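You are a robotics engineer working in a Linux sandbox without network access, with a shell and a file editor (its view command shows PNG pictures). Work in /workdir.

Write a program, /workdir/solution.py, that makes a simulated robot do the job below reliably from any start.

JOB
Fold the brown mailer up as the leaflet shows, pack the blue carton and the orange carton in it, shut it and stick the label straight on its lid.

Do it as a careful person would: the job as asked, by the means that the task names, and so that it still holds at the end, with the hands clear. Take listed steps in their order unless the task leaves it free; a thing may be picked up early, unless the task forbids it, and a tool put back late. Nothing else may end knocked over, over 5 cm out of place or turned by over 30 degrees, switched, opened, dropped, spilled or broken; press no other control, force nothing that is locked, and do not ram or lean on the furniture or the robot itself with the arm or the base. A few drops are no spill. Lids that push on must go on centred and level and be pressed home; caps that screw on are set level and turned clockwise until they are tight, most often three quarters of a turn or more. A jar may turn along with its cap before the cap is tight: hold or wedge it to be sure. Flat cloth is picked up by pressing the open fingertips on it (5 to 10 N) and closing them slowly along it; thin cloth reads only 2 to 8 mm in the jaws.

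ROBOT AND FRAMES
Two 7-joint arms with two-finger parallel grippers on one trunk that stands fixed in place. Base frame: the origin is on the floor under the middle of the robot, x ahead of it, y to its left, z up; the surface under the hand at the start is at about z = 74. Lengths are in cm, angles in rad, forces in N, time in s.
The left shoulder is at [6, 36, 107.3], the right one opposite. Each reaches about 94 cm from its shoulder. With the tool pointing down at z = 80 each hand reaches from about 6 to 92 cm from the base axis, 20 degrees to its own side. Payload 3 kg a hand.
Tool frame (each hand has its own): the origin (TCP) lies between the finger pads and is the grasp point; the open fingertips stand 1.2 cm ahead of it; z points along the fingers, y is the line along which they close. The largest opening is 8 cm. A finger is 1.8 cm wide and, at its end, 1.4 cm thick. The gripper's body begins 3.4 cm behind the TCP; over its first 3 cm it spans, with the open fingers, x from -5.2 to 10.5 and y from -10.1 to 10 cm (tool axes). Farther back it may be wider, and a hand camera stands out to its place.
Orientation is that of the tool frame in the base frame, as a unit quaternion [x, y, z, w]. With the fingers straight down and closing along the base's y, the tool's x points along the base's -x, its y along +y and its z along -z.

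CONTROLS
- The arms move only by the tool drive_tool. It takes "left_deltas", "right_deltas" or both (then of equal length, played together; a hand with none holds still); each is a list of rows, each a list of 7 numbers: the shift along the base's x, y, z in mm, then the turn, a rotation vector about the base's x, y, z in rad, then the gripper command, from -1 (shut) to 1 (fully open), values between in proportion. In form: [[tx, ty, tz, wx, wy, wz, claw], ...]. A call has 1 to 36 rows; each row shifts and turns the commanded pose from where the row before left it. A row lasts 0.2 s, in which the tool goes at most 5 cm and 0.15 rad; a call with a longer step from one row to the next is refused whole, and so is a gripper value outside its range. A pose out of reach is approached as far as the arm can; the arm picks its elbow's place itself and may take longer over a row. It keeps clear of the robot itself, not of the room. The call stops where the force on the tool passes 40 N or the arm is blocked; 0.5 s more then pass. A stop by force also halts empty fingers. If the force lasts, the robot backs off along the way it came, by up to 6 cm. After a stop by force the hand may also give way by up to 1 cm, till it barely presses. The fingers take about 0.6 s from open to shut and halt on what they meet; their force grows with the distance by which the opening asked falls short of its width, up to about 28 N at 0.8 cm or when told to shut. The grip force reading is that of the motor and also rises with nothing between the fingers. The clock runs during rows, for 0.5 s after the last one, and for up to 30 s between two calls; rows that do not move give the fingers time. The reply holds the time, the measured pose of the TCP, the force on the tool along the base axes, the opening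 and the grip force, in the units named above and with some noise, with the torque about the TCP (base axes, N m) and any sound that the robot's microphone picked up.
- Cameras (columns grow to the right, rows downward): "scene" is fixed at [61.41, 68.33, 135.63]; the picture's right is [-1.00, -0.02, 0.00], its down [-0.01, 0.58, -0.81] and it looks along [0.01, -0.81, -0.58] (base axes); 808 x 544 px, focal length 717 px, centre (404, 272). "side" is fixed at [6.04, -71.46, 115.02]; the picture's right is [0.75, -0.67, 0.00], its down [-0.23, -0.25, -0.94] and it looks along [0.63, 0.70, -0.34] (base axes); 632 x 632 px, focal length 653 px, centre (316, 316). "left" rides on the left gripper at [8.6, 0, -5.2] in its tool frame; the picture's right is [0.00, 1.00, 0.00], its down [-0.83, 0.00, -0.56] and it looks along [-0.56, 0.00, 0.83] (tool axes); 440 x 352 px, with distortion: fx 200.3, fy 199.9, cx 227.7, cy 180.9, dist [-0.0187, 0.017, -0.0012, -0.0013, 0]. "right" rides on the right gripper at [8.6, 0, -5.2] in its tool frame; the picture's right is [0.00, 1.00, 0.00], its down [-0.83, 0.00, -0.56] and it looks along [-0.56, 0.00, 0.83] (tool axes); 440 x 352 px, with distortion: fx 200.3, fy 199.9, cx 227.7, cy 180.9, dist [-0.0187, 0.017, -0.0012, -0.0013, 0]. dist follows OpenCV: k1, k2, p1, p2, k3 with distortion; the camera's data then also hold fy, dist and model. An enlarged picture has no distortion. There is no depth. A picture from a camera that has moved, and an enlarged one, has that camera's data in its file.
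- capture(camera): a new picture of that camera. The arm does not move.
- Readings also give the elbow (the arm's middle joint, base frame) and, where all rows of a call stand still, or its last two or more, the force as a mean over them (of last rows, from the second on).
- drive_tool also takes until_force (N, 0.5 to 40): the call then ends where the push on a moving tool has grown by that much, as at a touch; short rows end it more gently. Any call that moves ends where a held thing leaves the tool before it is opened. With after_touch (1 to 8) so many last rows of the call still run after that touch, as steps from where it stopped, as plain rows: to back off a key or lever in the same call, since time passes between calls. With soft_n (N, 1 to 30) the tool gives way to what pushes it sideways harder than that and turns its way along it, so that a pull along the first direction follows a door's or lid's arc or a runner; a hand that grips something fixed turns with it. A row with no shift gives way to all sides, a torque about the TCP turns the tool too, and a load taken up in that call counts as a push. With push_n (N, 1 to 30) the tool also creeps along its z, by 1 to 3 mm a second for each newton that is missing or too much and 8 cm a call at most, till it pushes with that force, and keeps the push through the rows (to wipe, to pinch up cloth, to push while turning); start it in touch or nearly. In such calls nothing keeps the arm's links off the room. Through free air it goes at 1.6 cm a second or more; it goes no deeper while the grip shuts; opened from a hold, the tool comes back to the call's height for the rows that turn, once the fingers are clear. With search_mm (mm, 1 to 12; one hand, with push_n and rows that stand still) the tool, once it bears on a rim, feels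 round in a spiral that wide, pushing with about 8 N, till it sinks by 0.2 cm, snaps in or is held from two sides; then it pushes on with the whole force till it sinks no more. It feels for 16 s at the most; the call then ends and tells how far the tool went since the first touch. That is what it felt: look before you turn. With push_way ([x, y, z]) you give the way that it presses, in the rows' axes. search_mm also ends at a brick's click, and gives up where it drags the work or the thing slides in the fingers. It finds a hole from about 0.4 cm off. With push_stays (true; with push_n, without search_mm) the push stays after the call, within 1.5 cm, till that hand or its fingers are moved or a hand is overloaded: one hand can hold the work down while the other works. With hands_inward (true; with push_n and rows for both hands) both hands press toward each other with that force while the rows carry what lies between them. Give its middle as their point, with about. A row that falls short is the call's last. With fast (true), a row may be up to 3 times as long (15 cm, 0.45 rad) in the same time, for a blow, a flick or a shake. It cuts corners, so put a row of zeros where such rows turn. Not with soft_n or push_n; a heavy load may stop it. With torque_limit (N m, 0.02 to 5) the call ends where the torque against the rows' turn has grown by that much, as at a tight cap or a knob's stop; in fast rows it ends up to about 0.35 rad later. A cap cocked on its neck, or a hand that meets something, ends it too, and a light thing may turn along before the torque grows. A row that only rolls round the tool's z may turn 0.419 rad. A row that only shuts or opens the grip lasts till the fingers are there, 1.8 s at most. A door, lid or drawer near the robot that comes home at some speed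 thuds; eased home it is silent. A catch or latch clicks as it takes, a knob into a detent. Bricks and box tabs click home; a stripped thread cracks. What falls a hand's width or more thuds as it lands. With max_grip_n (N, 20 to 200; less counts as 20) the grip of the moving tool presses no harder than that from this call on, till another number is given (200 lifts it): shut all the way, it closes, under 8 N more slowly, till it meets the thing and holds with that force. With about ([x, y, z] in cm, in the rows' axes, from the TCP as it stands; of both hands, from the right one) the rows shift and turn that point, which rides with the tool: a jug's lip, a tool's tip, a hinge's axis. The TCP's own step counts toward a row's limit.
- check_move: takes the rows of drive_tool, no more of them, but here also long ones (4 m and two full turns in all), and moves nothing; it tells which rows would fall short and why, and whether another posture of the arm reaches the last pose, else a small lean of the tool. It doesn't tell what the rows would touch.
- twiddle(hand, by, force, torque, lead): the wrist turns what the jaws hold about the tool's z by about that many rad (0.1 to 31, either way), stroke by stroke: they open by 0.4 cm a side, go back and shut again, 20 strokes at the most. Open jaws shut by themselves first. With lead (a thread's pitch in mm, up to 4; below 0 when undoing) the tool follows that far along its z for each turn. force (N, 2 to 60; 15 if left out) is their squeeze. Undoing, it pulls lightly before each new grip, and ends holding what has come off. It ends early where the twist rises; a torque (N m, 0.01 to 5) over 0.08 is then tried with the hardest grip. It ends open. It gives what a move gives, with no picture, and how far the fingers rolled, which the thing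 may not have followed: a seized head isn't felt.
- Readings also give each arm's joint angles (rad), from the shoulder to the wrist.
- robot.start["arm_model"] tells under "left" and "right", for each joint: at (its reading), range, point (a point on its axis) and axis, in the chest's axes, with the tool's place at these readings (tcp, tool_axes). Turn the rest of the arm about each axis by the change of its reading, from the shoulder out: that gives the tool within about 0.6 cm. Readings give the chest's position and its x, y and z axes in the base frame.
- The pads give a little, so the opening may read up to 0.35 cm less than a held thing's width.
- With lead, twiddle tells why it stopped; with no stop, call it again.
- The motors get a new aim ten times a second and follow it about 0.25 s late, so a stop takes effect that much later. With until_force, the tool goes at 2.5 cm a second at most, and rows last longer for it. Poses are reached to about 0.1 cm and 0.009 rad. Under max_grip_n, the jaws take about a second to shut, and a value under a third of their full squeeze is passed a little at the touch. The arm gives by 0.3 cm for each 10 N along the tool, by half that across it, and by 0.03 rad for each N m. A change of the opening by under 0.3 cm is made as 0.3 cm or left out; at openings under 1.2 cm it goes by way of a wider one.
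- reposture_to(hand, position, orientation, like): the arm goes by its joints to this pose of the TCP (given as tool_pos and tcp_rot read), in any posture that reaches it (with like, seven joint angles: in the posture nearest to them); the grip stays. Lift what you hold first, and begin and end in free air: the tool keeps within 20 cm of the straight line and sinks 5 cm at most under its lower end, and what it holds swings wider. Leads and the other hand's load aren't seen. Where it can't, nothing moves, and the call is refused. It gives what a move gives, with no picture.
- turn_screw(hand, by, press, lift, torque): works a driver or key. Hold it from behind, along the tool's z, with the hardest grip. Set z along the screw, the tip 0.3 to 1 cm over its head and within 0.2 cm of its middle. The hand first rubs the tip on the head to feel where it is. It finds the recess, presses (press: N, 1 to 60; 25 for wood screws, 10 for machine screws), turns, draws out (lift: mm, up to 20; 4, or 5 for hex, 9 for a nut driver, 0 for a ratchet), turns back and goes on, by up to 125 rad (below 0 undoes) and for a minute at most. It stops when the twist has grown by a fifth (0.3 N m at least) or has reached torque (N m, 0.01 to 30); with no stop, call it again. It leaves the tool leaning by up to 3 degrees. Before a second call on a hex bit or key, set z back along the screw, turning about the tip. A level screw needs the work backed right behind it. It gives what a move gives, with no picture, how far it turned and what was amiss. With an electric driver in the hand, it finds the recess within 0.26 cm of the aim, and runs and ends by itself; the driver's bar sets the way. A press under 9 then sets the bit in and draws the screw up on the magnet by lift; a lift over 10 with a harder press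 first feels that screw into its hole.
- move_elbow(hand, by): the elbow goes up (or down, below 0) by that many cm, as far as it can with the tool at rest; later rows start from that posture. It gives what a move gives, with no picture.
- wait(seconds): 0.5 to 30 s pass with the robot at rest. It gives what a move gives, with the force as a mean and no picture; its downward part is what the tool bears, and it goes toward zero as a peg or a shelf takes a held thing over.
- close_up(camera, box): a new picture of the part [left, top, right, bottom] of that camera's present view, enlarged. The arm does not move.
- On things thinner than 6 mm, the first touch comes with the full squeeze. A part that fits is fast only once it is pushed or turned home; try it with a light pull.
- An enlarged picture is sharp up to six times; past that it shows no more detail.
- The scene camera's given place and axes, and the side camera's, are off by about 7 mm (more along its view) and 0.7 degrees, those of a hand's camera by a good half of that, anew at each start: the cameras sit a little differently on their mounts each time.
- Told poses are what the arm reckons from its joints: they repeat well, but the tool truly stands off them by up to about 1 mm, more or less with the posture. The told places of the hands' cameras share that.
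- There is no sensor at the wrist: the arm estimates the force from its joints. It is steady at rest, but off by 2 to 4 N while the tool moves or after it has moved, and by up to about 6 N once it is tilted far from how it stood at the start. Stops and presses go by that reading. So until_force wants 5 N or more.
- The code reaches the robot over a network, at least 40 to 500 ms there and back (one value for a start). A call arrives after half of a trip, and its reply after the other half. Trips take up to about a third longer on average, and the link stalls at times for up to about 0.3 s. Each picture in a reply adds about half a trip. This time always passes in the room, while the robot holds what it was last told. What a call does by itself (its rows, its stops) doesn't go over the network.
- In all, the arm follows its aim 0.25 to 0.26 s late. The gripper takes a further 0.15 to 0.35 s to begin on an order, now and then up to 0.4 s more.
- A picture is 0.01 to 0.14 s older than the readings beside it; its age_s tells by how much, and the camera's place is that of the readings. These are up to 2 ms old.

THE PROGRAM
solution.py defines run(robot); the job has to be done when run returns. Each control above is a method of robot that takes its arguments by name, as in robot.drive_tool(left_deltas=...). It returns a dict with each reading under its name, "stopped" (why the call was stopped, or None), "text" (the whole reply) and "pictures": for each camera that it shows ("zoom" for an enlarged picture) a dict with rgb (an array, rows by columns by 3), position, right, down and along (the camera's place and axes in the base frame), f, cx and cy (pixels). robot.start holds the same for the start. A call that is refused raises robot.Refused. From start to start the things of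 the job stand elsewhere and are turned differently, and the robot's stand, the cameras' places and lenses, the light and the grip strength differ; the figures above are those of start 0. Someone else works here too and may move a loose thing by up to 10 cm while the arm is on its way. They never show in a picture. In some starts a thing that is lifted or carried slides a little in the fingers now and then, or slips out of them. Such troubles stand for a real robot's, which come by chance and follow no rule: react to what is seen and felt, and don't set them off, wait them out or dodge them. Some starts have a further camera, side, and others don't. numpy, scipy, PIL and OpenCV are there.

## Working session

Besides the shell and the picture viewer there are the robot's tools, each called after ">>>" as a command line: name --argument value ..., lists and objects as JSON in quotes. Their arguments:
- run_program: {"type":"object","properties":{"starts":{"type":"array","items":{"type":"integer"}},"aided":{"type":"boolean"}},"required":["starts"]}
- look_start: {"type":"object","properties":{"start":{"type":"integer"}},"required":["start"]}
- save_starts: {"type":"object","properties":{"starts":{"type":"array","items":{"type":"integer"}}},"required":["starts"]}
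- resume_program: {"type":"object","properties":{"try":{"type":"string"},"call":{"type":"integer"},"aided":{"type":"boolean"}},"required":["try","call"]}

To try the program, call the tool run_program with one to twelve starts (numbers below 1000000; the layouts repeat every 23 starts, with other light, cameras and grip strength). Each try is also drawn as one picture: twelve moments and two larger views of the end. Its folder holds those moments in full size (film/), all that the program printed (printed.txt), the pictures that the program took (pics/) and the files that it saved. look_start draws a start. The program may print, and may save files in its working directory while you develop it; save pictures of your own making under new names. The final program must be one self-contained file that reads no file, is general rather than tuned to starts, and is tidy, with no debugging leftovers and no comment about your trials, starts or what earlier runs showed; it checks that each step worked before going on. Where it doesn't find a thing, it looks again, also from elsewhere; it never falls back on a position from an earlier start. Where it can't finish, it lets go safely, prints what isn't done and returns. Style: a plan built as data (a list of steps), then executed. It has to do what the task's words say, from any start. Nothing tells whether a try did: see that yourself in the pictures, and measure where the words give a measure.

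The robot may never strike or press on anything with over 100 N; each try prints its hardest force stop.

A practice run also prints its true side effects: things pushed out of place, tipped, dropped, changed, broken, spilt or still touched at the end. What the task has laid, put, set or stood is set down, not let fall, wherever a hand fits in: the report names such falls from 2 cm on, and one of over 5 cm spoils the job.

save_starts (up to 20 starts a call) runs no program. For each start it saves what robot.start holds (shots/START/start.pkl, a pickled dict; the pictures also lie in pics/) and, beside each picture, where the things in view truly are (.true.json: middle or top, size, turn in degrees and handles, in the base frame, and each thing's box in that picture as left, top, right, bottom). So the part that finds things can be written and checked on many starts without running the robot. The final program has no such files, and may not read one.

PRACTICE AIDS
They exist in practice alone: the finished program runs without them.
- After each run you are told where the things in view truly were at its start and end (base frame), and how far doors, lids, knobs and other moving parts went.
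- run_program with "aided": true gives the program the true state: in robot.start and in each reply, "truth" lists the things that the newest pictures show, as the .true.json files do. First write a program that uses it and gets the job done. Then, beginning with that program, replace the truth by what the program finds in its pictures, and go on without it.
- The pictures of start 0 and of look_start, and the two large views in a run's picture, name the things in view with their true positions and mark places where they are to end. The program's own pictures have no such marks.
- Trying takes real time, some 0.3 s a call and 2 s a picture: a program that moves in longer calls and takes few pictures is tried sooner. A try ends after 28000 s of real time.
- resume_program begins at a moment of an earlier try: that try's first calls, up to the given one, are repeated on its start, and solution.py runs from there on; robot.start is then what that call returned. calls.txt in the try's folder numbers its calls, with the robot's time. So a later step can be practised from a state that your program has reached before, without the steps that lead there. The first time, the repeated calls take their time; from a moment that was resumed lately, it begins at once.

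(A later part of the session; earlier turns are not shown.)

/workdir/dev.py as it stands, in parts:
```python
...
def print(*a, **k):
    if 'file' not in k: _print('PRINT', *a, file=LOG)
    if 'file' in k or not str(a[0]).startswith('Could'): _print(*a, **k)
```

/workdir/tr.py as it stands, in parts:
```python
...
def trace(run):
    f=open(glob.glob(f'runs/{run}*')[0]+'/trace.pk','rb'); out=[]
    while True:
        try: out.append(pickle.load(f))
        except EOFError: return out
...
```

```bash
cd /workdir; cat lg.py; for s in 178 166 181 173 179 162 164 169; do echo "#### $s"; grep -E "PRINT|STOP|GAVE|CONFIRM|REFUSED|out of reach|SURVEY" runs/076_start$s/log.txt | cut -c1-230; done
```

```text
"""lg.py RUN [from] [to] : compact log; from/to are call numbers; 's' = summary"""
import sys,glob,re
for d in sorted(glob.glob(f'runs/{sys.argv[1]}*')):
    a=sys.argv[2:]; summary=a[:1]==['s']; lo,hi=(0,9999) if summary else ([int(x) for x in a]+[0,9999][len(a):]); n=0; print('#####',d[5:]); pend=None
    for l in open(d+'/log.txt'):
        l=l.rstrip(); m=re.match(r'(\d+) \d+s ',l)
        if m: n=int(m[1])
        if not lo<=n<=hi: continue
        l=re.sub(r'STOP stopped in row (\d+) \((\w)\w+ hand\): the force on the tool changed.*',r'touch',l)
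        l=re.sub(r'stopped in row (\d+) \((\w)\w+ hand\): the force on the tool passed.*',r'40N row\1 \2',l)
        l=re.sub(r'np.float64\(([^)]*)\)',r'\1',l); l=re.sub(r' \d+s ',' ',l,count=1) if m else l; l=re.sub(r'(hold_down|take_wall|go_home|let_go|set_down|leave_wall|pick):\d+<\w+',r'\1',l)
        if l.startswith('=='): pend=l; continue
        if m and not re.search('STOP|reach|HEARD|REFUSED',l) and (summary or '=' not in l): continue
        if l.startswith('PRINT Could') and '40N' in l: continue
        if pend: print(pend); pend=None
        print(l.replace('w8.0','').replace('w0.0','')[:200])
#### 178
SURVEY box [ 0.05  0.1  -0.17] [0.06 0.16 0.81] [ 0.04 -0.09 -0.45] label [0.1 0.  4. ]
27 36s set_down:1275<park:1293 R[0,0,0]w4.5 O=(70.5,-26.0,1.1,90) STOP stopped in row 6 (right hand): the force on the tool changed by as much as was asked; the commanded pose now lies on the row's line, as far along as the tool g
38 57s slide:1331 L[0,0,1]w0.0 M=(62.8,8.8,0.1,-150) STOP stopped in row 6 (left hand): the force on the tool passed its limit at 40 N (the readings are from after the stop); the commanded pose is now the measured one
PRINT Could not slide the mailer to the table's edge this time: stopped in row 6 (left hand): the force on the tool passed its limit at 40 N (the readings are from after the stop); the commanded pose is now the measured one.
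80 134s land:1143<hold_down:1138 L[2,-1,1]w8.0  STOP stopped in row 5 (left hand): the force on the tool changed by as much as was asked; the commanded pose now lies on the row's line, as far along as the tool got
102 188s raise_back:1362 L[0,2,3]w8.0 bw=7 l=4 Rw=9 M=(55.4,6.3,1.0,-91,t9) STOP stopped in row 8 (left hand): the force on the tool changed by as much as was asked; the commanded pose now lies on the row's line, as far along as t
115 225s land:1143<hold_down:1138 L[-1,0,1]w8.0 Lo=0 Lt=0 Li=0 M=(55.4,6.3,0.2,-91) STOP stopped in row 4 (left hand): the force on the tool changed by as much as was asked; the commanded pose now lies on the row's line, as far al
140 288s land:1143<hold_down:1138 L[1,1,2]w8.0 M=(58.4,5.9,0.2,-90) STOP stopped in row 5 (left hand): the force on the tool changed by as much as was asked; the commanded pose now lies on the row's line, as far along as the tool 
158 337s land:1143<hold_down:1138 R[2,0,1]w8.0 Rt=0 Ri=0 STOP stopped in row 5 (right hand): the force on the tool changed by as much as was asked; the commanded pose now lies on the row's line, as far along as the tool got
240 543s set_down:1275<pack:1309 R[2,0,0]w4.5 B=(59.7,8.5,1.4,-88) STOP stopped in row 6 (right hand): the force on the tool changed by as much as was asked; the commanded pose now lies on the row's line, as far along as the tool 
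259 580s set_down:1275<pack:1309 R[1,0,-1]w4.5 O=(60.0,3.7,1.4,92) STOP stopped in row 7 (right hand): the force on the tool changed by as much as was asked; the commanded pose now lies on the row's line, as far along as the tool 
PRINT END
#### 166
SURVEY box [-0.11  0.1   0.42] [-0.17  0.11  0.53] [-0.1   0.08 -0.07] label [ 0.1 -0.1  3. ]
27 31s set_down:1275<park:1293 R[1,1,-1]w6.8 B=(79.5,-48.6,1.1,180) STOP stopped in row 7 (right hand): the force on the tool changed by as much as was asked; the commanded pose now lies on the row's line, as far along as the tool
43 56s set_down:1275<park:1293 R[0,2,-1]w4.5 O=(51.1,-50.1,1.1,0) STOP stopped in row 6 (right hand): the force on the tool changed by as much as was asked; the commanded pose now lies on the row's line, as far along as the tool g
64 89s land:1143<hold_down:1138 R[1,4,1]w8.0 M=(51.7,-24.1,0.1,-93) STOP stopped in row 5 (right hand): the force on the tool changed by as much as was asked; the commanded pose now lies on the row's line, as far along as the tool
86 139s raise_back:1362 L[0,2,2]w8.0 M=(52.2,-24.1,0.1,-92) STOP stopped in row 10 (left hand): the force on the tool changed by as much as was asked; the commanded pose now lies on the row's line, as far along as the tool got
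105 185s raise_back:1362 L[0,2,5]w8.0 bw=6 l=3 Rw=8 M=(51.9,-23.8,1.0,-91,t9) STOP stopped in row 8 (left hand): the force on the tool changed by as much as was asked; the commanded pose now lies on the row's line, as far along as
117 218s land:1143<hold_down:1138 L[-1,1,1]w8.0 Lo=0 Lt=0 Li=0 M=(51.9,-23.9,0.2,-91) STOP stopped in row 5 (left hand): the force on the tool changed by as much as was asked; the commanded pose now lies on the row's line, as far 
143 277s land:1143<hold_down:1138 L[0,3,1]w8.0 M=(58.5,-24.1,0.2,-90) STOP stopped in row 5 (left hand): the force on the tool changed by as much as was asked; the commanded pose now lies on the row's line, as far along as the too
161 323s land:1143<hold_down:1138 R[0,4,-1]w8.0 Rt=0 Ri=0 M=(58.8,-24.1,0.2,-89) STOP stopped in row 4 (right hand): the force on the tool changed by as much as was asked; the commanded pose now lies on the row's line, as far alon
180 369s nudge_lid:1440<fold_side:1424 L[0,2,1]w0.0 bw=76 Lw=1 Ro=1 M=(58.7,-24.2,0.2,-89) STOP stopped in row 5 (left hand): the force on the tool passed its limit at 40 N (the readings are from after the stop); the commanded pos
PRINT Could not fold and lock the left side this time: stopped in row 5 (left hand): the force on the tool passed its limit at 40 N (the readings are from after the stop); the commanded pose is now the measured one.
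265 544s set_down:1275<pack:1309 R[1,1,0]w4.5 B=(58.9,-21.7,1.4,90) STOP stopped in row 7 (right hand): the force on the tool changed by as much as was asked; the commanded pose now lies on the row's line, as far along as the tool
284 574s set_down:1275<pack:1309 R[0,1,0]w4.5 O=(58.8,-26.7,1.4,-89) STOP stopped in row 6 (right hand): the force on the tool changed by as much as was asked; the commanded pose now lies on the row's line, as far along as the too
331 664s go_home:1114<look:1211 L[1,2,0]w8.0 R[1,2,-1]w2.0  right hand out of reach, approached as far as the arm can: row 1 (row 1: the arm would meet the other arm; short by 0.7 cm and 0.0 rad)
333 667s let_go:1133<go_home:1116 R[1,2,-1]w3.5  right hand out of reach, approached as far as the arm can: row 1 (row 1: the arm would meet the other arm; short by 1.3 cm and 0.0 rad)
PRINT END
#### 181
SURVEY box [ 0.04  0.05 -0.04] [-0.14  0.03  0.82] [-0.1   0.19 -1.39] label [ 0.5  0.  -2. ]
27 30s set_down:1275<park:1293 R[0,1,0]w4.5 B=(65.1,-41.0,1.1,179) STOP stopped in row 6 (right hand): the force on the tool changed by as much as was asked; the commanded pose now lies on the row's line, as far along as the tool 
PRINT Could not move the orange carton aside this time: the carton is not in the fingers.
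58 67s set_down:1275<park:1293 R[2,1,0]w4.5 O=(75.5,-39.4,1.1,0) STOP stopped in row 7 (right hand): the force on the tool changed by as much as was asked; the commanded pose now lies on the row's line, as far along as the tool go
70 84s slide:1331 L[0,0,0]w0.0 R[0,0,-1]w0.5 M=(54.0,-1.9,0.2,-169) STOP stopped in row 16 (right hand): the force on the tool passed its limit at 40 N (the readings are from after the stop); the commanded pose is now the measured
PRINT Could not slide the mailer to the table's edge this time: stopped in row 16 (right hand): the force on the tool passed its limit at 40 N (the readings are from after the stop); the commanded pose is now the measured one.
86 108s slide:1331 L[2,0,0]w0.0 R[-1,1,-2]w0.4 Lfe=1 M=(50.4,-2.7,0.2,-142) STOP stopped in row 12 (right hand): the force on the tool passed its limit at 48 N (the readings are from after the stop); the commanded pose is now the 
PRINT Could not slide the mailer to the table's edge this time: stopped in row 12 (right hand): the force on the tool passed its limit at 48 N (the readings are from after the stop); the commanded pose is now the measured one.
103 133s go_home:1114<look:1211 L[-1,0,0]w0.0 R[-1,0,-1]w0.0 M=(49.3,-7.6,0.1,-90) STOP stopped in row 2 (right hand): the force on the tool passed its limit at 40 N (the readings are from after the stop); the commanded pose is no
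129 172s land:1143<hold_down:1138 R[-1,1,-1]w8.0 M=(50.5,-7.9,0.1,-92) STOP stopped in row 4 (right hand): the force on the tool changed by as much as was asked; the commanded pose now lies on the row's line, as far along as the t
151 222s raise_back:1362 L[0,2,2]w8.0 bw=6 l=4 Rw=8 M=(50.4,-7.5,1.0,-92,t9) STOP stopped in row 8 (left hand): the force on the tool changed by as much as was asked; the commanded pose now lies on the row's line, as far along as 
164 255s land:1143<hold_down:1138 L[0,0,0]w8.0 bw=39 Lo=0 Lt=0 Li=0 M=(50.5,-7.4,0.2,-91) STOP stopped in row 4 (left hand): the force on the tool changed by as much as was asked; the commanded pose now lies on the row's line, as 
190 313s land:1143<hold_down:1138 L[1,0,0]w8.0 M=(58.5,-8.3,0.2,-90) STOP stopped in row 5 (left hand): the force on the tool changed by as much as was asked; the commanded pose now lies on the row's line, as far along as the tool
208 358s land:1143<hold_down:1138 R[0,-2,0]w8.0 M=(58.7,-8.3,0.2,-90) STOP stopped in row 5 (right hand): the force on the tool changed by as much as was asked; the commanded pose now lies on the row's line, as far along as the to
290 545s set_down:1275<pack:1309 R[-1,-1,-1]w4.5 B=(59.2,-5.9,1.4,90) STOP stopped in row 6 (right hand): the force on the tool changed by as much as was asked; the commanded pose now lies on the row's line, as far along as the to
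309 574s set_down:1275<pack:1309 R[-1,-1,-2]w4.5 O=(59.3,-10.8,1.5,-90,t2) STOP stopped in row 5 (right hand): the force on the tool changed by as much as was asked; the commanded pose now lies on the row's line, as far along as t
PRINT END
#### 173
SURVEY box [0.08 0.05 0.18] [-0.02  0.19  0.61] [-0.2   0.21  0.45] label [-0.2  0.4  0. ]
27 43s set_down:1275<park:1293 R[1,0,1]w6.7 O=(79.8,-35.1,1.1,90) STOP stopped in row 6 (right hand): the force on the tool changed by as much as was asked; the commanded pose now lies on the row's line, as far along as the tool g
48 82s slide:1331 L[1,1,1]w0.0 R[-1,1,0]w0.0 M=(50.2,-11.5,0.1,-120) O=(79.8,-35.1,1.1,91) STOP stopped in row 13 (right hand): the force on the tool passed its limit at 40 N (the readings are from after the stop); the commanded p
PRINT Could not slide the mailer to the table's edge this time: stopped in row 13 (right hand): the force on the tool passed its limit at 40 N (the readings are from after the stop); the commanded pose is now the measured one.
73 129s land:1143<hold_down:1138 R[0,0,1]w7.9  STOP stopped in row 4 (right hand): the force on the tool changed by as much as was asked; the commanded pose now lies on the row's line, as far along as the tool got
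95 186s raise_back:1362 L[2,1,4]w8.0 bw=6 l=4 Rw=7 M=(50.3,-13.6,1.0,-92,t9) STOP stopped in row 8 (left hand): the force on the tool changed by as much as was asked; the commanded pose now lies on the row's line, as far along as 
107 222s land:1143<hold_down:1138 L[0,0,4]w8.0 Lo=0 Lt=0 Li=0 M=(50.3,-13.6,0.2,-92) STOP stopped in row 4 (left hand): the force on the tool changed by as much as was asked; the commanded pose now lies on the row's line, as far a
133 290s land:1143<hold_down:1138 L[1,0,2]w8.0 M=(57.0,-14.0,0.2,-90) STOP stopped in row 4 (left hand): the force on the tool changed by as much as was asked; the commanded pose now lies on the row's line, as far along as the too
151 341s land:1143<hold_down:1138 R[1,0,2]w8.0 Rt=0 STOP stopped in row 4 (right hand): the force on the tool changed by as much as was asked; the commanded pose now lies on the row's line, as far along as the tool got
233 557s set_down:1275<pack:1309 R[1,-1,1]w4.5 B=(58.5,-11.5,1.5,92,t1) STOP stopped in row 6 (right hand): the force on the tool changed by as much as was asked; the commanded pose now lies on the row's line, as far along as the 
251 592s set_down:1274<pack:1309 R[0,1,6]w4.5 l=-11 Rw=0 M=(49.5,-5.8,0.2,-105) B=(50.6,-2.6,1.4,75) O=(59.3,-16.6,5.4,94,t4) STOP stopped in row 3 (right hand): the force on the tool passed its limit at 44 N (the readings are fro
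PRINT Could not pack the orange carton this time: stopped in row 3 (right hand): the force on the tool passed its limit at 44 N (the readings are from after the stop); the commanded pose is now the measured one.
295 672s set_down:1274<pack:1309 R[-1,0,2]w4.5 l=-5 B=(46.1,6.9,1.4,30) O=(48.7,-8.2,3.2,74) STOP stopped in row 3 (right hand): the arm was blocked (forearm on something outside); the commanded pose is now the measured one
PRINT Could not pack the orange carton this time: stopped in row 3 (right hand): the arm was blocked (forearm on something outside); the commanded pose is now the measured one.
317 712s set_down:1275<pack:1309 R[0,1,2]w4.5 O=(41.1,3.8,1.1,29) STOP stopped in row 7 (right hand): the force on the tool changed by as much as was asked; the commanded pose now lies on the row's line, as far along as the tool g
GAVE UP pack the orange carton the mailer does not look as it should
PRINT GAVE UP pack the orange carton the mailer does not look as it should
#### 179
SURVEY box [ 0.03  0.06 -0.18] [-0.08  0.02 -0.27] [-0.07  0.09 -2.8 ] label [ 0.2  0.  -6. ]
27 43s set_down:1275<park:1293 R[0,0,0]w6.7 O=(80.0,-23.7,1.1,90) STOP stopped in row 6 (right hand): the force on the tool changed by as much as was asked; the commanded pose now lies on the row's line, as far along as the tool g
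39 64s slide:1331 L[2,0,0]w0.0 R[-1,0,2]w1.0 M=(66.8,9.3,0.2,154) STOP stopped in row 10 (right hand): the force on the tool passed its limit at 40 N (the readings are from after the stop); the commanded pose is now the measured o
PRINT Could not slide the mailer to the table's edge this time: stopped in row 10 (right hand): the force on the tool passed its limit at 40 N (the readings are from after the stop); the commanded pose is now the measured one.
55 93s slide:1331 L[1,1,1]w0.0 R[1,-1,0]w1.0 Ro=-1 Rt=-1 M=(60.9,14.3,0.2,-176) STOP stopped in row 15 (right hand): the force on the tool passed its limit at 40 N (the readings are from after the stop); the commanded pose is now 
PRINT Could not slide the mailer to the table's edge this time: stopped in row 15 (right hand): the force on the tool passed its limit at 40 N (the readings are from after the stop); the commanded pose is now the measured one.
79 141s land:1143<hold_down:1138 L[2,1,1]w8.0 fw=0 STOP stopped in row 5 (left hand): the force on the tool changed by as much as was asked; the commanded pose now lies on the row's line, as far along as the tool got
102 201s raise_back:1362 L[0,0,3]w8.0 bw=7 l=5 Rw=9 M=(60.1,8.4,0.9,-91,t8) STOP stopped in row 9 (left hand): the force on the tool changed by as much as was asked; the commanded pose now lies on the row's line, as far along as t
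115 240s land:1143<hold_down:1138 L[0,-1,0]w8.0 Lo=0 Lt=0 Li=0 M=(60.1,8.4,0.2,-91) STOP stopped in row 5 (left hand): the force on the tool changed by as much as was asked; the commanded pose now lies on the row's line, as far al
129 286s land:1143<hold_down:1138 L[0,0,0]w8.0 Lt=0 STOP stopped in row 4 (left hand): the force on the tool changed by as much as was asked; the commanded pose now lies on the row's line, as far along as the tool got
147 338s land:1143<hold_down:1138 R[1,-1,0]w8.0  STOP stopped in row 5 (right hand): the force on the tool changed by as much as was asked; the commanded pose now lies on the row's line, as far along as the tool got
176 424s fold_side:1432 L[0,0,1]w4.9 fw=88 bw=80 Lfe=89 Lbe=88 Lo=86 Lt=61 Li=33 M=(60.2,8.4,0.2,-91) left hand out of reach, approached as far as the arm can: row 7 (row 7: the arm would meet the other arm; short by 0.4 cm and 0.
PRINT Could not fold and lock the left side this time: a pose is out of reach.
224 550s press_side:1485<lock_side:1468 R[1,-2,0]w2.2 Ri=58 STOP stopped in row 3 (right hand): the held thing left the tool; the commanded pose is now the measured one
248 604s set_down:1275<pack:1309 R[0,0,0]w4.5 B=(60.4,11.1,1.4,90) STOP stopped in row 7 (right hand): the force on the tool changed by as much as was asked; the commanded pose now lies on the row's line, as far along as the tool 
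267 641s set_down:1275<pack:1309 R[1,-2,1]w4.5 O=(60.2,6.1,1.4,90) STOP stopped in row 7 (right hand): the force on the tool changed by as much as was asked; the commanded pose now lies on the row's line, as far along as the tool 
339 818s take_label:1565<stick_label:1575 L[1,0,-2]w2.8  left hand out of reach, approached as far as the arm can: row 4 (row 4: the arm is stretched; short by 2.3 cm and 0.14 rad)
PRINT Could not stick the label on this time: a pose is out of reach.
344 830s take_label:1561<stick_label:1575 L[0,2,-1]w8.0  left hand out of reach, approached as far as the arm can: row 11 (row 11: the arm is stretched; short by 2.9 cm and 0.14 rad)
PRINT Could not stick the label on this time: a pose is out of reach.
349 842s take_label:1561<stick_label:1575 L[0,1,0]w8.0  left hand out of reach, approached as far as the arm can: row 11 (row 11: the arm is stretched; short by 3.0 cm and 0.14 rad)
PRINT Could not stick the label on this time: a pose is out of reach.
GAVE UP stick the label on every try has failed
PRINT GAVE UP stick the label on every try has failed
#### 162
SURVEY box [-0.1   0.06 -0.23] [-0.07  0.09  0.38] [-0.18  0.03 -3.1 ] label [ 0.3  0.2 -2. ]
27 28s set_down:1275<park:1293 R[-2,0,0]w4.5 B=(63.5,-29.5,1.1,0) STOP stopped in row 6 (right hand): the force on the tool changed by as much as was asked; the commanded pose now lies on the row's line, as far along as the tool g
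57 73s land:1143<hold_down:1138 L[-1,0,0]w8.0  STOP stopped in row 4 (left hand): the force on the tool changed by as much as was asked; the commanded pose now lies on the row's line, as far along as the tool got
80 128s raise_back:1362 L[-1,0,3]w8.0 bw=6 l=4 Ro=0 Rw=7 M=(46.1,4.7,1.0,-89,t9) STOP stopped in row 8 (left hand): the force on the tool changed by as much as was asked; the commanded pose now lies on the row's line, as far along
93 162s land:1143<hold_down:1138 L[1,1,2]w8.0 Lo=0 Lt=0 Li=0 M=(46.1,4.7,0.2,-89) STOP stopped in row 4 (left hand): the force on the tool changed by as much as was asked; the commanded pose now lies on the row's line, as far alon
119 221s land:1143<hold_down:1138 L[0,0,2]w8.0 M=(57.0,3.8,0.2,-90) STOP stopped in row 4 (left hand): the force on the tool changed by as much as was asked; the commanded pose now lies on the row's line, as far along as the tool 
138 267s land:1143<hold_down:1138 R[-3,-2,0]w8.0  STOP stopped in row 5 (right hand): the force on the tool changed by as much as was asked; the commanded pose now lies on the row's line, as far along as the tool got
219 449s set_down:1275<pack:1309 R[-1,-1,-1]w4.5 B=(57.6,6.2,1.4,-91) STOP stopped in row 7 (right hand): the force on the tool changed by as much as was asked; the commanded pose now lies on the row's line, as far along as the to
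238 477s set_down:1275<pack:1309 R[-1,-2,-2]w4.5 O=(57.6,1.2,1.6,90,t4) STOP stopped in row 5 (right hand): the force on the tool changed by as much as was asked; the commanded pose now lies on the row's line, as far along as the 
GAVE UP fold the right wing the mailer does not look as it should
PRINT GAVE UP fold the right wing the mailer does not look as it should
#### 164
SURVEY box [-0.01  0.05 -0.37] [-0.13  0.04  0.47] [-0.02  0.1   4.26] label [ 0.3 -0.2 -8. ]
27 35s set_down:1275<park:1293 R[2,1,2]w4.5 B=(75.5,-18.9,1.1,0) STOP stopped in row 7 (right hand): the force on the tool changed by as much as was asked; the commanded pose now lies on the row's line, as far along as the tool go
58 94s land:1143<hold_down:1138 L[1,0,3]w8.0 M=(50.3,7.7,0.1,-90) STOP stopped in row 5 (left hand): the force on the tool changed by as much as was asked; the commanded pose now lies on the row's line, as far along as the tool go
80 148s raise_back:1362 L[-1,0,4]w8.0 bw=5 l=4 Rw=7 M=(50.1,8.0,1.1,-89,t9) STOP stopped in row 8 (left hand): the force on the tool changed by as much as was asked; the commanded pose now lies on the row's line, as far along as t
93 184s land:1143<hold_down:1138 L[-1,0,1]w8.0 Lo=0 Lt=0 Li=0 M=(50.2,8.0,0.2,-88) STOP stopped in row 4 (left hand): the force on the tool changed by as much as was asked; the commanded pose now lies on the row's line, as far alo
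118 247s land:1143<hold_down:1138 L[0,2,3]w8.0 M=(58.5,7.8,0.2,-90) STOP stopped in row 5 (left hand): the force on the tool changed by as much as was asked; the commanded pose now lies on the row's line, as far along as the tool 
137 298s land:1143<hold_down:1138 R[0,2,0]w8.0 Rt=0 Ri=0 STOP stopped in row 4 (right hand): the force on the tool changed by as much as was asked; the commanded pose now lies on the row's line, as far along as the tool got
194 450s fold_side:1432 R[0,0,2]w2.8 Rfe=90 Rbe=90 Ro=90 Rt=99 Ri=44 M=(59.6,7.9,0.2,-88) STOP stopped in row 14 (right hand): the held thing left the tool; the commanded pose is now the measured one
220 499s set_down:1275<pack:1309 R[1,0,1]w4.5 B=(59.8,10.5,1.4,-89) STOP stopped in row 7 (right hand): the force on the tool changed by as much as was asked; the commanded pose now lies on the row's line, as far along as the tool
237 531s pack:1308 R[-1,0,0]w3.5 O=(57.2,-5.4,1.1,-102) STOP stopped in row 6 (right hand): the held thing left the tool; the commanded pose is now the measured one
PRINT Could not pack the orange carton this time: the carton is not in the fingers.
249 553s pick:1248<pack:1301 R[3,-2,5]w7.0 Rt=93 Ri=86 STOP stopped in row 4 (right hand): the force on the tool passed its limit at 58 N (the readings are from after the stop); the commanded pose is now the measured one
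PRINT Could not pack the orange carton this time: stopped in row 4 (right hand): the force on the tool passed its limit at 58 N (the readings are from after the stop); the commanded pose is now the measured one.
260 572s pick:1248<pack:1301 R[-3,0,2]w7.0 Rt=94 STOP stopped in row 4 (right hand): the force on the tool passed its limit at 57 N (the readings are from after the stop); the commanded pose is now the measured one
PRINT Could not pack the orange carton this time: stopped in row 4 (right hand): the force on the tool passed its limit at 57 N (the readings are from after the stop); the commanded pose is now the measured one.
GAVE UP pack the orange carton every try has failed
PRINT GAVE UP pack the orange carton every try has failed
#### 169
SURVEY box [-0.01 -0.03  0.22] [0.02 0.03 0.03] [-0.13  0.11 -0.69] label [-0.1 -0.2  1. ]
32 42s land:1143<hold_down:1138 L[-3,1,2]w8.0  STOP stopped in row 4 (left hand): the force on the tool changed by as much as was asked; the commanded pose now lies on the row's line, as far along as the tool got
54 91s raise_back:1362 L[-1,0,1]w8.0 bw=7 l=4 Rw=8 M=(55.0,2.1,1.0,-86,t9) STOP stopped in row 8 (left hand): the force on the tool changed by as much as was asked; the commanded pose now lies on the row's line, as far along as th
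66 121s land:1143<hold_down:1138 L[0,0,0]w8.0 Lo=0 Lt=0 Li=0 M=(55.1,2.2,0.2,-85) STOP stopped in row 4 (left hand): the force on the tool changed by as much as was asked; the commanded pose now lies on the row's line, as far alon
79 158s land:1143<hold_down:1138 L[0,1,1]w8.0  STOP stopped in row 4 (left hand): the force on the tool changed by as much as was asked; the commanded pose now lies on the row's line, as far along as the tool got
97 202s land:1143<hold_down:1138 R[-2,1,1]w8.0 Rt=0 Ri=0 STOP stopped in row 5 (right hand): the force on the tool changed by as much as was asked; the commanded pose now lies on the row's line, as far along as the tool got
108 235s go_home:1114<look:1211 L[-1,0,-2]w0.0 R[-1,0,1]w8.0  left hand out of reach, approached as far as the arm can: row 2 (row 2: joint 5, 6 at its end (1 is at the shoulder); short by 0.6 cm and 0.017 rad)
110 237s let_go:1133<go_home:1116 L[-1,-1,-2]w0.0  left hand out of reach, approached as far as the arm can: row 1 (row 1: joint 5, 6 at its end (1 is at the shoulder); short by 0.7 cm and 0.017 rad)
194 413s set_down:1275<pack:1309 R[-1,-1,0]w4.5 B=(56.1,4.5,1.4,96) STOP stopped in row 7 (right hand): the force on the tool changed by as much as was asked; the commanded pose now lies on the row's line, as far along as the tool
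210 436s pack:1306 R[-1,1,1]w3.6 O=(56.6,-27.8,1.1,-32) STOP stopped in row 10 (right hand): the held thing left the tool; the commanded pose is now the measured one
PRINT Could not pack the orange carton this time: the carton is not in the fingers.
230 463s set_down:1275<pack:1309 R[1,2,0]w4.5 O=(56.3,-0.5,1.4,-84) STOP stopped in row 6 (right hand): the force on the tool changed by as much as was asked; the commanded pose now lies on the row's line, as far along as the tool
306 613s take_label:1568<stick_label:1575 L[2,0,-2]w0.0 Lb=(71.8,34.5,9.3,-109,t57) STOP stopped in row 3 (left hand): the force on the tool passed its limit at 40 N (the readings are from after the stop); the commanded pose is no
PRINT Could not stick the label on this time: stopped in row 3 (left hand): the force on the tool passed its limit at 40 N (the readings are from after the stop); the commanded pose is now the measured one.
317 625s take_label:1565<stick_label:1575 L[0,-1,-1]w2.8 Lb=(62.8,-7.2,13.7,-101,t92) left hand out of reach, approached as far as the arm can: row 11 (row 11: the arm would meet the other arm; short by 1.3 cm and 0.017 rad)
PRINT Could not stick the label on this time: a pose is out of reach.
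322 634s take_label:1561<stick_label:1575 L[-1,-1,0]w8.0 Lb=(57.8,-12.9,16.8,-122,t114) left hand out of reach, approached as far as the arm can: row 10 (row 10: the arm would meet the other arm; short by 4.2 cm and 0.052 rad)
PRINT Could not stick the label on this time: a pose is out of reach.
PRINT END
```

```bash
cd /workdir && sed -i "s/        if l.startswith('PRINT Could') and '40N' in l: continue/        if l.startswith('PRINT Could') and '40N' in l or summary and l.endswith('touch'): continue/" lg.py && python3 lg.py 076_start162 238 320 | cut -c1-260
```

```text
##### 076_start162
238 set_down:1309 R[-1,-2,-2]w4.5 O=(57.6,1.2,1.6,90,t4) touch
239 set_down:1309 R[-2,-2,-2]w5.3 B=(57.6,8.4,1.4,-91) O=(57.5,1.2,1.4,90)
LOOK 486s err [ 0.02 -0.01 -0.37]
== 14 fold the left wing (call 245)
249 take_wall:1495 R[-1,-1,-1]w0.3 Rfe=89 M=(57.1,3.7,0.2,-91,t1) B=(57.5,8.4,1.5,-91,t1) O=(57.4,1.2,1.5,90,t1)
250 fold_wing:1498 L[0,-1,0]w7.0 Rfe=90 M=(57.1,3.7,0.2,-90,t1)
251 fold_wing:1499 L[-2,1,-1]w7.0 fw=88 Lw=131 Rfe=89 M=(57.2,3.4,0.2,-92) B=(57.8,8.1,1.4,-92) O=(57.5,0.9,1.4,88)
252 fold_wing:1500 L[-2,0,-1]w1.8 l=-4 Lw=155 Rbe=89 Ro=89 M=(57.1,3.6,0.2,-91) B=(57.6,8.4,1.4,-91) O=(57.4,1.2,1.4,90)
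253 fold_wing:1501 L[-2,-1,1]w7.0 Lfe=89 Lw=84 Ro=90 M=(57.1,3.7,0.2,-90) B=(57.5,8.4,1.4,-91)
254 fold_wing:1502 L[1,-2,-1]w7.0 Ro=89
255 leave_wall:1503 R[-1,-1,-2]w2.0 fw=89 Lfe=90 Rfe=90 Rbe=90 Ro=90 M=(57.1,3.7,0.1,-90) O=(57.4,1.3,1.4,90)
256 leave_wall:1503 R[-1,1,-2]w2.0 l=-2
LOOK 518s err [-0.04  0.02  0.2 ] l=-2 Lt=84(+6) Lw=84(-6)
== 15 fold the right wing (call 260)
264 take_wall:1495 L[1,0,1]w0.2 Rfe=89 M=(56.9,3.7,0.2,-90) B=(57.3,8.5,1.4,-91) O=(57.3,1.3,1.4,90)
265 fold_wing:1498 R[-2,-1,-2]w7.0 Rfe=90
266 fold_wing:1499 R[-4,-3,-2]w7.0 l=-6 Rbe=89 Rw=133 M=(57.0,3.9,0.2,-89) B=(57.4,8.7,1.4,-89) O=(57.5,1.5,1.4,92)
267 fold_wing:1500 R[-3,-1,-3]w1.9 l=-3 Rw=156 M=(56.9,3.7,0.2,-89) B=(57.3,8.5,1.4,-90) O=(57.4,1.3,1.4,91)
268 fold_wing:1501 R[-3,1,0]w7.0 Rfe=89 Rw=87 O=(57.3,1.3,1.4,91)
269 fold_wing:1502 R[-3,0,-1]w7.0 M=(56.9,3.7,0.2,-90)
270 leave_wall:1503 L[-2,-2,1]w2.0 fw=90 Li=96 Rfe=90 M=(57.7,3.7,0.1,-90) B=(58.0,8.4,1.4,-90) O=(58.0,1.3,1.4,91)
271 leave_wall:1503 L[0,0,-4]w2.0 fw=88 Lfe=89 Rfe=89 M=(51.5,3.7,4.5,-90,t42) B=(53.7,8.4,4.2,-90,t42) O=(53.7,1.3,4.2,90,t42)
272 go_home:1211 L[-2,-2,-1] R[-1,-1,-1] fw=89 l=0 Lfe=90 Rfe=90 M=(49.2,23.6,5.5,-88,t89) B=(55.0,28.3,1.4,-88,t180) O=(55.4,20.9,1.4,92,t180) Lb=(70.2,33.8,7.5,-70,t1)
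274 look:1212 Rw=86
289 overview:1173<look:1217 L[0,0,0] R[0,-2,-1] Rbe=90
295 overview:1173<look:1217 L[-1,0,-1] R[0,0,-1] bw=90
GAVE UP fold the right wing the mailer does not look as it should
PRINT GAVE UP fold the right wing the mailer does not look as it should
```

View /workdir/runs/076_start178/film.png

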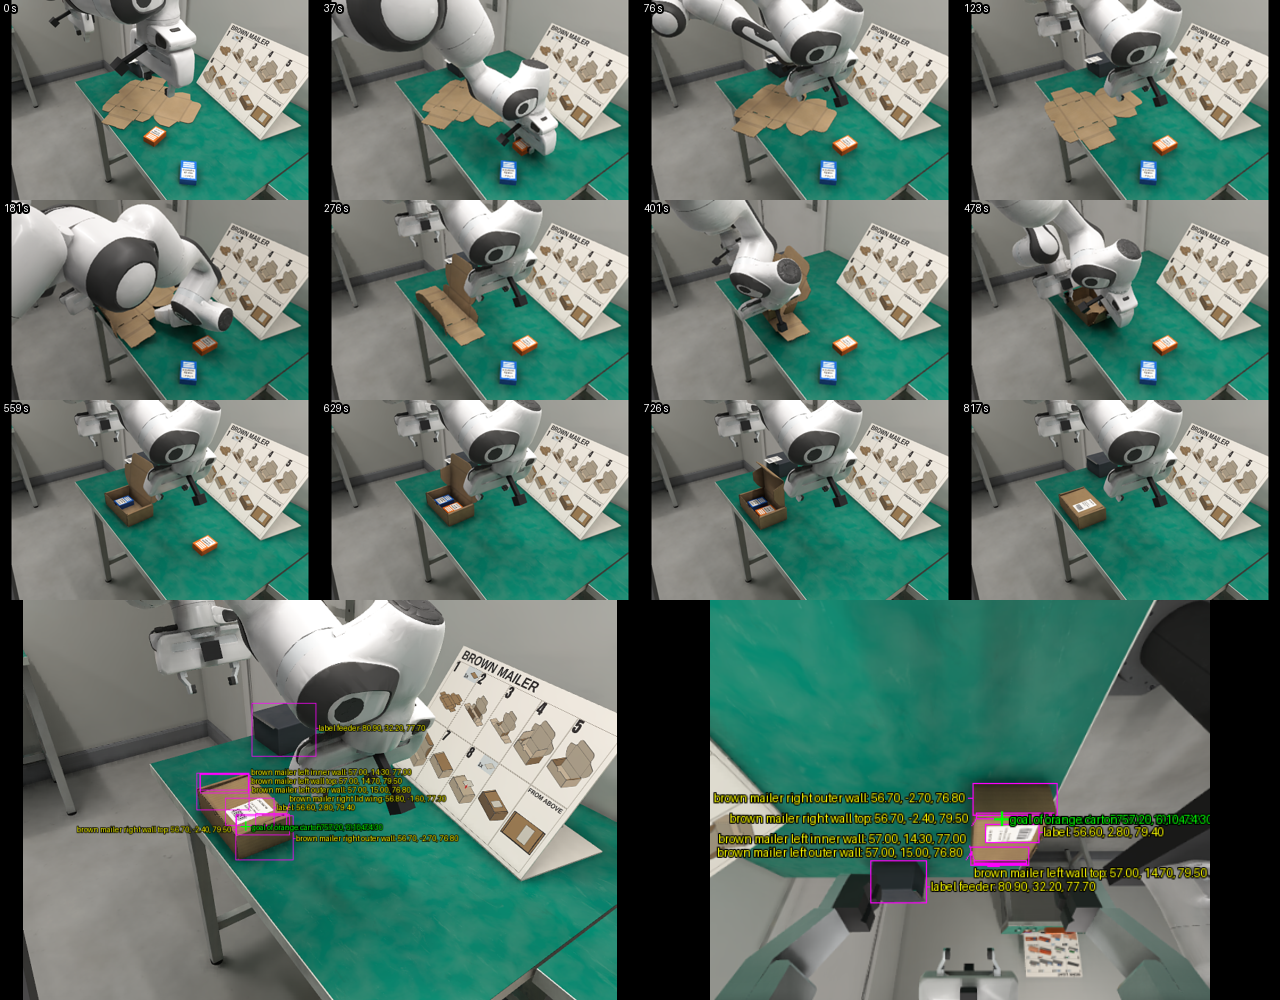

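```bash
cd /workdir && cat tr.py; python3 tr.py 076_start162 262 272 | cut -c1-220; ls runs/076_start162/film | head -20
```

```text
import pickle,glob,sys,numpy as np
np.set_printoptions(precision=2,suppress=True,linewidth=200)
def trace(run):
    f=open(glob.glob(f'runs/{run}*')[0]+'/trace.pk','rb'); out=[]
    while True:
        try: out.append(pickle.load(f))
        except EOFError: return out
if __name__=='__main__':
    import arms as AR
    for e in trace(sys.argv[1]):
        r=e['r']
        if 'left_joint angles' in r and int(sys.argv[2])<=e['n']<=int(sys.argv[3]):
            print(e['n'],e['where'][0],*[f"{h[0].upper()}{np.round(r[h+'_tool_pos']).astype(int)}{np.array(r[h+'_joint angles']).round(1)}" for h in('left','right')],AR.armarm(r['left_joint angles'],r['right_joint angles'])[0])
263 take_wall:1151 L[51  7 78][ 0.4  0.5  0.1  2.2 -0.2  0.4 -0.8] R[ 70 -15  92][ 0.3  0.6 -0.2  1.8  1.4  1.3  0.8] (26.4, 'flange', 'wrist')
264 take_wall:1152 L[51  7 78][ 0.4  0.5  0.1  2.2 -0.2  0.4 -0.8] R[ 70 -15  92][ 0.3  0.6 -0.2  1.7  1.4  1.3  0.8] (26.4, 'flange', 'wrist')
265 fold_wing:1498 L[51  7 78][ 0.4  0.5  0.1  2.2 -0.2  0.4 -0.8] R[70 -7 86][ 0.3  0.8 -0.2  1.7  1.6  1.2  0.8] (19.2, 'wrist', 'wrist')
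266 fold_wing:1499 L[51  7 78][ 0.4  0.5  0.1  2.2 -0.2  0.4 -0.8] R[65 -3 86][ 0.4  0.7 -0.1  1.8  1.6  1.1  0.7] (13.6, 'wrist', 'wrist')
267 fold_wing:1500 L[51  7 78][ 0.4  0.5  0.1  2.2 -0.2  0.4 -0.8] R[62 -2 87][ 0.4  0.6 -0.1  1.9  1.6  1.1  0.7] (11.6, 'wrist', 'wrist')
268 fold_wing:1501 L[51  7 78][ 0.4  0.5  0.1  2.2 -0.2  0.4 -0.8] R[ 64 -10  86][ 0.3  0.7 -0.2  1.9  1.6  1.2  0.6] (18.8, 'wrist', 'wrist')
269 fold_wing:1502 L[51  7 78][ 0.4  0.5  0.1  2.2 -0.2  0.4 -0.8] R[ 64 -20  86][ 0.2  0.6 -0.2  1.9  1.4  1.4  0.6] (28.1, 'wrist', 'wrist')
270 leave_wall:1158 L[51  7 78][ 0.4  0.5  0.1  2.2 -0.2  0.4 -0.8] R[ 64 -20  86][ 0.2  0.6 -0.2  1.9  1.4  1.4  0.6] (28.1, 'wrist', 'wrist')
271 leave_wall:1159 L[49  7 85][ 0.4  0.3  0.2  2.3 -0.2  0.5 -0.8] R[ 64 -20  86][ 0.2  0.6 -0.2  1.9  1.4  1.4  0.6] (29.1, 'wrist', 'wrist')
272 go_home:1114 L[63 28 94][-0.1  0.3  0.1  2.1  0.4  0.8 -1.8] R[ 63 -20  94][ 0.5  0.3 -0.3  2.1  0.6  0.8 -1.8] (33.5, 'bulge', 'bulge')
00_0s.png
01_26s.png
02_57s.png
03_80s.png
04_124s.png
05_184s.png
06_261s.png
07_358s.png
08_462s.png
09_520s.png
10_565s.png
11_587s.png
```

```bash
cd /workdir && python3 - <<'EOF'
from tr import *
for run,a,b in (('076_start162',247,257),('076_start162',262,272)):
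  for e in trace(run):
    r=e['r']
    if a<=e['n']<=b and 'left_tool_pos' in r:
        h='left' if a>260 else 'right'
        print(e['n'],e['where'][0],np.array(r[h+'_tool_pos']),r[h+'_grip_width'],r[h+'_grasp_force'],np.array(r[h+'_ft_force']),np.array(r[h+'_moment']),r.get('heard'))
EOF
grep -h -A1 "leave_wall" runs/076_*/log.txt | grep "leave_wall" | grep "M=" | cut -c1-150 | sed 's/ [A-Za-z]*=[-0-9]\+//g' | head -40
```

```text
248 take_wall:1151 [51.54  0.87 77.75] 2.01 0.0 [-1.3 -0.5 -0.8] [ 0.03 -0.28 -0.2 ] None
249 take_wall:1152 [51.54  0.87 77.76] 0.27 40.3 [-1.2 -0.6 -0.8] [ 0.04 -0.2  -0.31] None
250 fold_wing:1498 [51.53  0.87 77.76] 0.27 40.3 [-1.1 -0.5 -1.1] [ 0.07 -0.18 -0.2 ] None
251 fold_wing:1499 [51.63  0.71 77.76] 0.27 40.5 [-0.9 -3.4 -1.3] [ 0.03 -0.22 -0.36] None
252 fold_wing:1500 [51.52  0.85 77.74] 0.27 40.6 [-1.  -0.9 -1.3] [ 0.01 -0.08 -0.16] None
253 fold_wing:1501 [51.51  0.85 77.74] 0.27 40.2 [-2.3 -0.7 -0.5] [-0.09 -0.01 -0.15] None
254 fold_wing:1502 [51.51  0.85 77.74] 0.27 40.4 [-1.5 -2.6 -0.5] [ 0.29  0.03 -0.02] None
255 leave_wall:1158 [51.51  0.88 77.74] 1.98 0.1 [-1.1 -1.4 -1.8] [ 0.19 -0.05 -0.07] None
256 leave_wall:1159 [49.5   0.86 84.78] 1.98 0.1 [-0.6  0.9 -1.6] [-0.24 -0.21 -0.08] None
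257 go_home:1114 [ 62.88 -20.1   94.08] 8.02 0.0 [-1.6 -1.2 -0.7] [-0.07 -0.26 -0.19] None
263 take_wall:1151 [51.41  6.62 77.79] 1.98 0.1 [0.3 0.1 1.1] [0.02 0.04 0.04] None
264 take_wall:1152 [51.41  6.62 77.81] 0.23 39.9 [1.3 0.3 1.4] [-0.12  0.16  0.05] None
265 fold_wing:1498 [51.4   6.62 77.81] 0.23 40.5 [-0.1 -1.5 -0.3] [0.15 0.02 0.05] None
266 fold_wing:1499 [51.47  6.71 77.78] 0.23 39.5 [-0.4  1.7  0.6] [0.23 0.03 0.59] None
267 fold_wing:1500 [51.4   6.56 77.78] 0.23 39.8 [-1.7 -1.1  0.3] [ 0.24 -0.19  0.21] None
268 fold_wing:1501 [51.39  6.56 77.77] 0.23 39.2 [-1.  -1.3 -0.3] [ 0.18 -0.08  0.2 ] None
269 fold_wing:1502 [51.39  6.57 77.77] 0.23 39.6 [-1.7 -0.6 -0.4] [-0.03 -0.03  0.16] None
270 leave_wall:1158 [51.37  6.55 77.73] 2.01 0.1 [-2.  -1.9  0.6] [ 0.28 -0.09  0.33] None
271 leave_wall:1159 [49.34  6.58 84.69] 1.98 1.5 [ 0.   0.5 -3.5] [-0.22  0.12  0.03] None
272 go_home:1114 [62.97 27.51 93.97] 7.98 0.1 [-1.7 -1.9 -1.1] [0.18 0.   0.13] None
109 206s leave_wall:1158<carry:1387 R[-1,1,-1]w2.0 M=(57.0,3.8,0.1,-90)
175 362s leave_wall:1158<lock_side:1481 R[-2,-2,-2]w2.0 M=(57.3,3.7,0.1,-90)
203 424s leave_wall:1158<lock_side:1481 L[1,-2,1]w2.0 M=(57.2,3.7,0.1,-90)
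255 510s leave_wall:1158<fold_wing:1503 R[-1,-1,-2]w2.0 M=(57.1,3.7,0.1,-90) O=(57.4,1.3,1.4,90)
270 541s leave_wall:1158<fold_wing:1503 L[-2,-2,1]w2.0 M=(57.7,3.7,0.1,-90) B=(58.0,8.4,1.4,-90) O=(58.0,1.3,1.4,91)
271 544s leave_wall:1159<fold_wing:1503 L[0,0,-4]w2.0 M=(51.5,3.7,4.5,-90,t42) B=(53.7,8.4,4.2,-90,t42) O=(53.7,1.3,4.2,90,t42)
109 231s leave_wall:1158<carry:1387 R[0,0,1]w2.0 M=(58.5,7.8,0.1,-90)
174 398s leave_wall:1158<lock_side:1481 R[0,1,-1]w2.0 M=(59.7,7.8,0.1,-88)
203 469s leave_wall:1158<lock_side:1481 L[-2,1,2]w2.0 M=(59.5,7.9,0.1,-88)
133 261s leave_wall:1158<carry:1387 R[-1,0,0]w2.0 M=(58.5,-24.1,0.1,-90)
249 518s leave_wall:1158<lock_side:1481 L[-1,3,0]w2.0 M=(58.6,-24.2,0.1,-90)
302 609s leave_wall:1158<fold_wing:1503 R[0,2,-2]w2.0 M=(58.1,-24.3,0.1,-91) B=(58.6,-20.3,1.4,89) O=(58.5,-26.7,1.4,-90)
317 641s leave_wall:1158<fold_wing:1503 L[0,2,-1]w2.0 M=(58.9,-24.2,0.2,-91) B=(59.3,-20.3,1.4,89) O=(59.2,-26.7,1.4,-89)
318 642s leave_wall:1159<fold_wing:1503 L[0,1,0]w2.0 M=(58.4,-24.2,0.1,-90) B=(58.8,-20.2,1.4,90) O=(58.8,-26.6,1.4,-89)
329 662s leave_wall:1158<carry:1387 R[-1,1,-1]w2.0 M=(57.0,-5.0,0.1,-90)
139 300s leave_wall:1158<lock_side:1470 L[-2,2,11]w0.9 R[-1,-1,1]w2.0 M=(55.8,2.1,0.1,-85)
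177 386s leave_wall:1158<lock_side:1481 L[0,0,0]w2.0 M=(55.8,2.0,0.1,-84)
248 497s leave_wall:1158<fold_wing:1503 R[0,0,0]w2.0 M=(55.8,2.0,0.1,-84)
263 529s leave_wall:1158<fold_wing:1503 L[-1,-1,-1]w2.0 M=(55.7,2.0,0.1,-84)
123 270s leave_wall:1158<carry:1387 R[0,2,2]w2.0 M=(57.0,-14.0,0.1,-90)
189 450s leave_wall:1158<lock_side:1481 R[-1,0,0]w2.0 M=(58.2,-14.0,0.1,-88)
217 523s leave_wall:1158<lock_side:1481 L[-1,-1,2]w2.0 M=(58.1,-14.0,0.1,-87)
131 272s leave_wall:1158<carry:1387 R[0,0,0]w2.0 M=(58.4,5.9,0.1,-90)
195 441s leave_wall:1158<lock_side:1481 R[3,0,-1]w2.0 M=(59.7,6.0,0.1,-88)
224 513s leave_wall:1158<lock_side:1481 L[0,1,0]w2.0 M=(59.6,6.0,0.1,-88)
276 617s leave_wall:1158<fold_wing:1503 R[0,-1,-1]w2.0 M=(60.3,6.0,0.2,-88) B=(60.1,10.6,1.4,-88) O=(60.6,3.7,1.4,92)
277 619s leave_wall:1159<fold_wing:1503 R[0,-1,-3]w2.0 M=(60.1,6.0,0.1,-88) B=(59.9,10.6,1.4,-88) O=(60.3,3.7,1.4,92)
291 653s leave_wall:1158<fold_wing:1503 L[0,0,-1]w2.0 M=(60.0,6.0,0.1,-88) O=(60.3,3.7,1.4,92)
303 674s leave_wall:1158<carry:1387 R[0,-2,0]w2.0 M=(56.9,5.9,0.1,-90)
202 490s leave_wall:1158<lock_side:1481 R[1,0,-2]w2.0 M=(60.1,8.5,0.1,-91)
232 569s leave_wall:1158<lock_side:1481 L[2,0,-3]w2.0 M=(60.0,8.5,0.1,-91)
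284 681s leave_wall:1158<fold_wing:1503 R[2,0,-1]w2.0 M=(59.9,8.5,0.1,-91) O=(60.1,6.1,1.4,89)
299 719s leave_wall:1158<fold_wing:1503 L[1,0,0]w2.0 M=(59.8,8.5,0.1,-90) B=(60.2,12.9,1.4,89) O=(60.1,6.0,1.4,90)
180 298s leave_wall:1158<carry:1387 R[0,0,1]w2.0 M=(58.5,-8.3,0.1,-90)
246 454s leave_wall:1158<lock_side:1481 R[0,-1,-1]w2.0 M=(58.8,-8.4,0.1,-90)
274 518s leave_wall:1158<lock_side:1481 L[0,1,-1]w2.0 M=(58.8,-8.4,0.1,-90)
327 609s leave_wall:1158<fold_wing:1503 R[0,0,-1]w2.0 M=(58.9,-8.4,0.1,-90) B=(59.2,-4.0,1.4,90)
342 641s leave_wall:1158<fold_wing:1503 L[0,0,1]w2.0 M=(58.7,-8.3,0.1,-90)
354 661s leave_wall:1158<carry:1387 R[1,0,-1]w2.0 M=(57.0,-5.0,0.1,-90)
```

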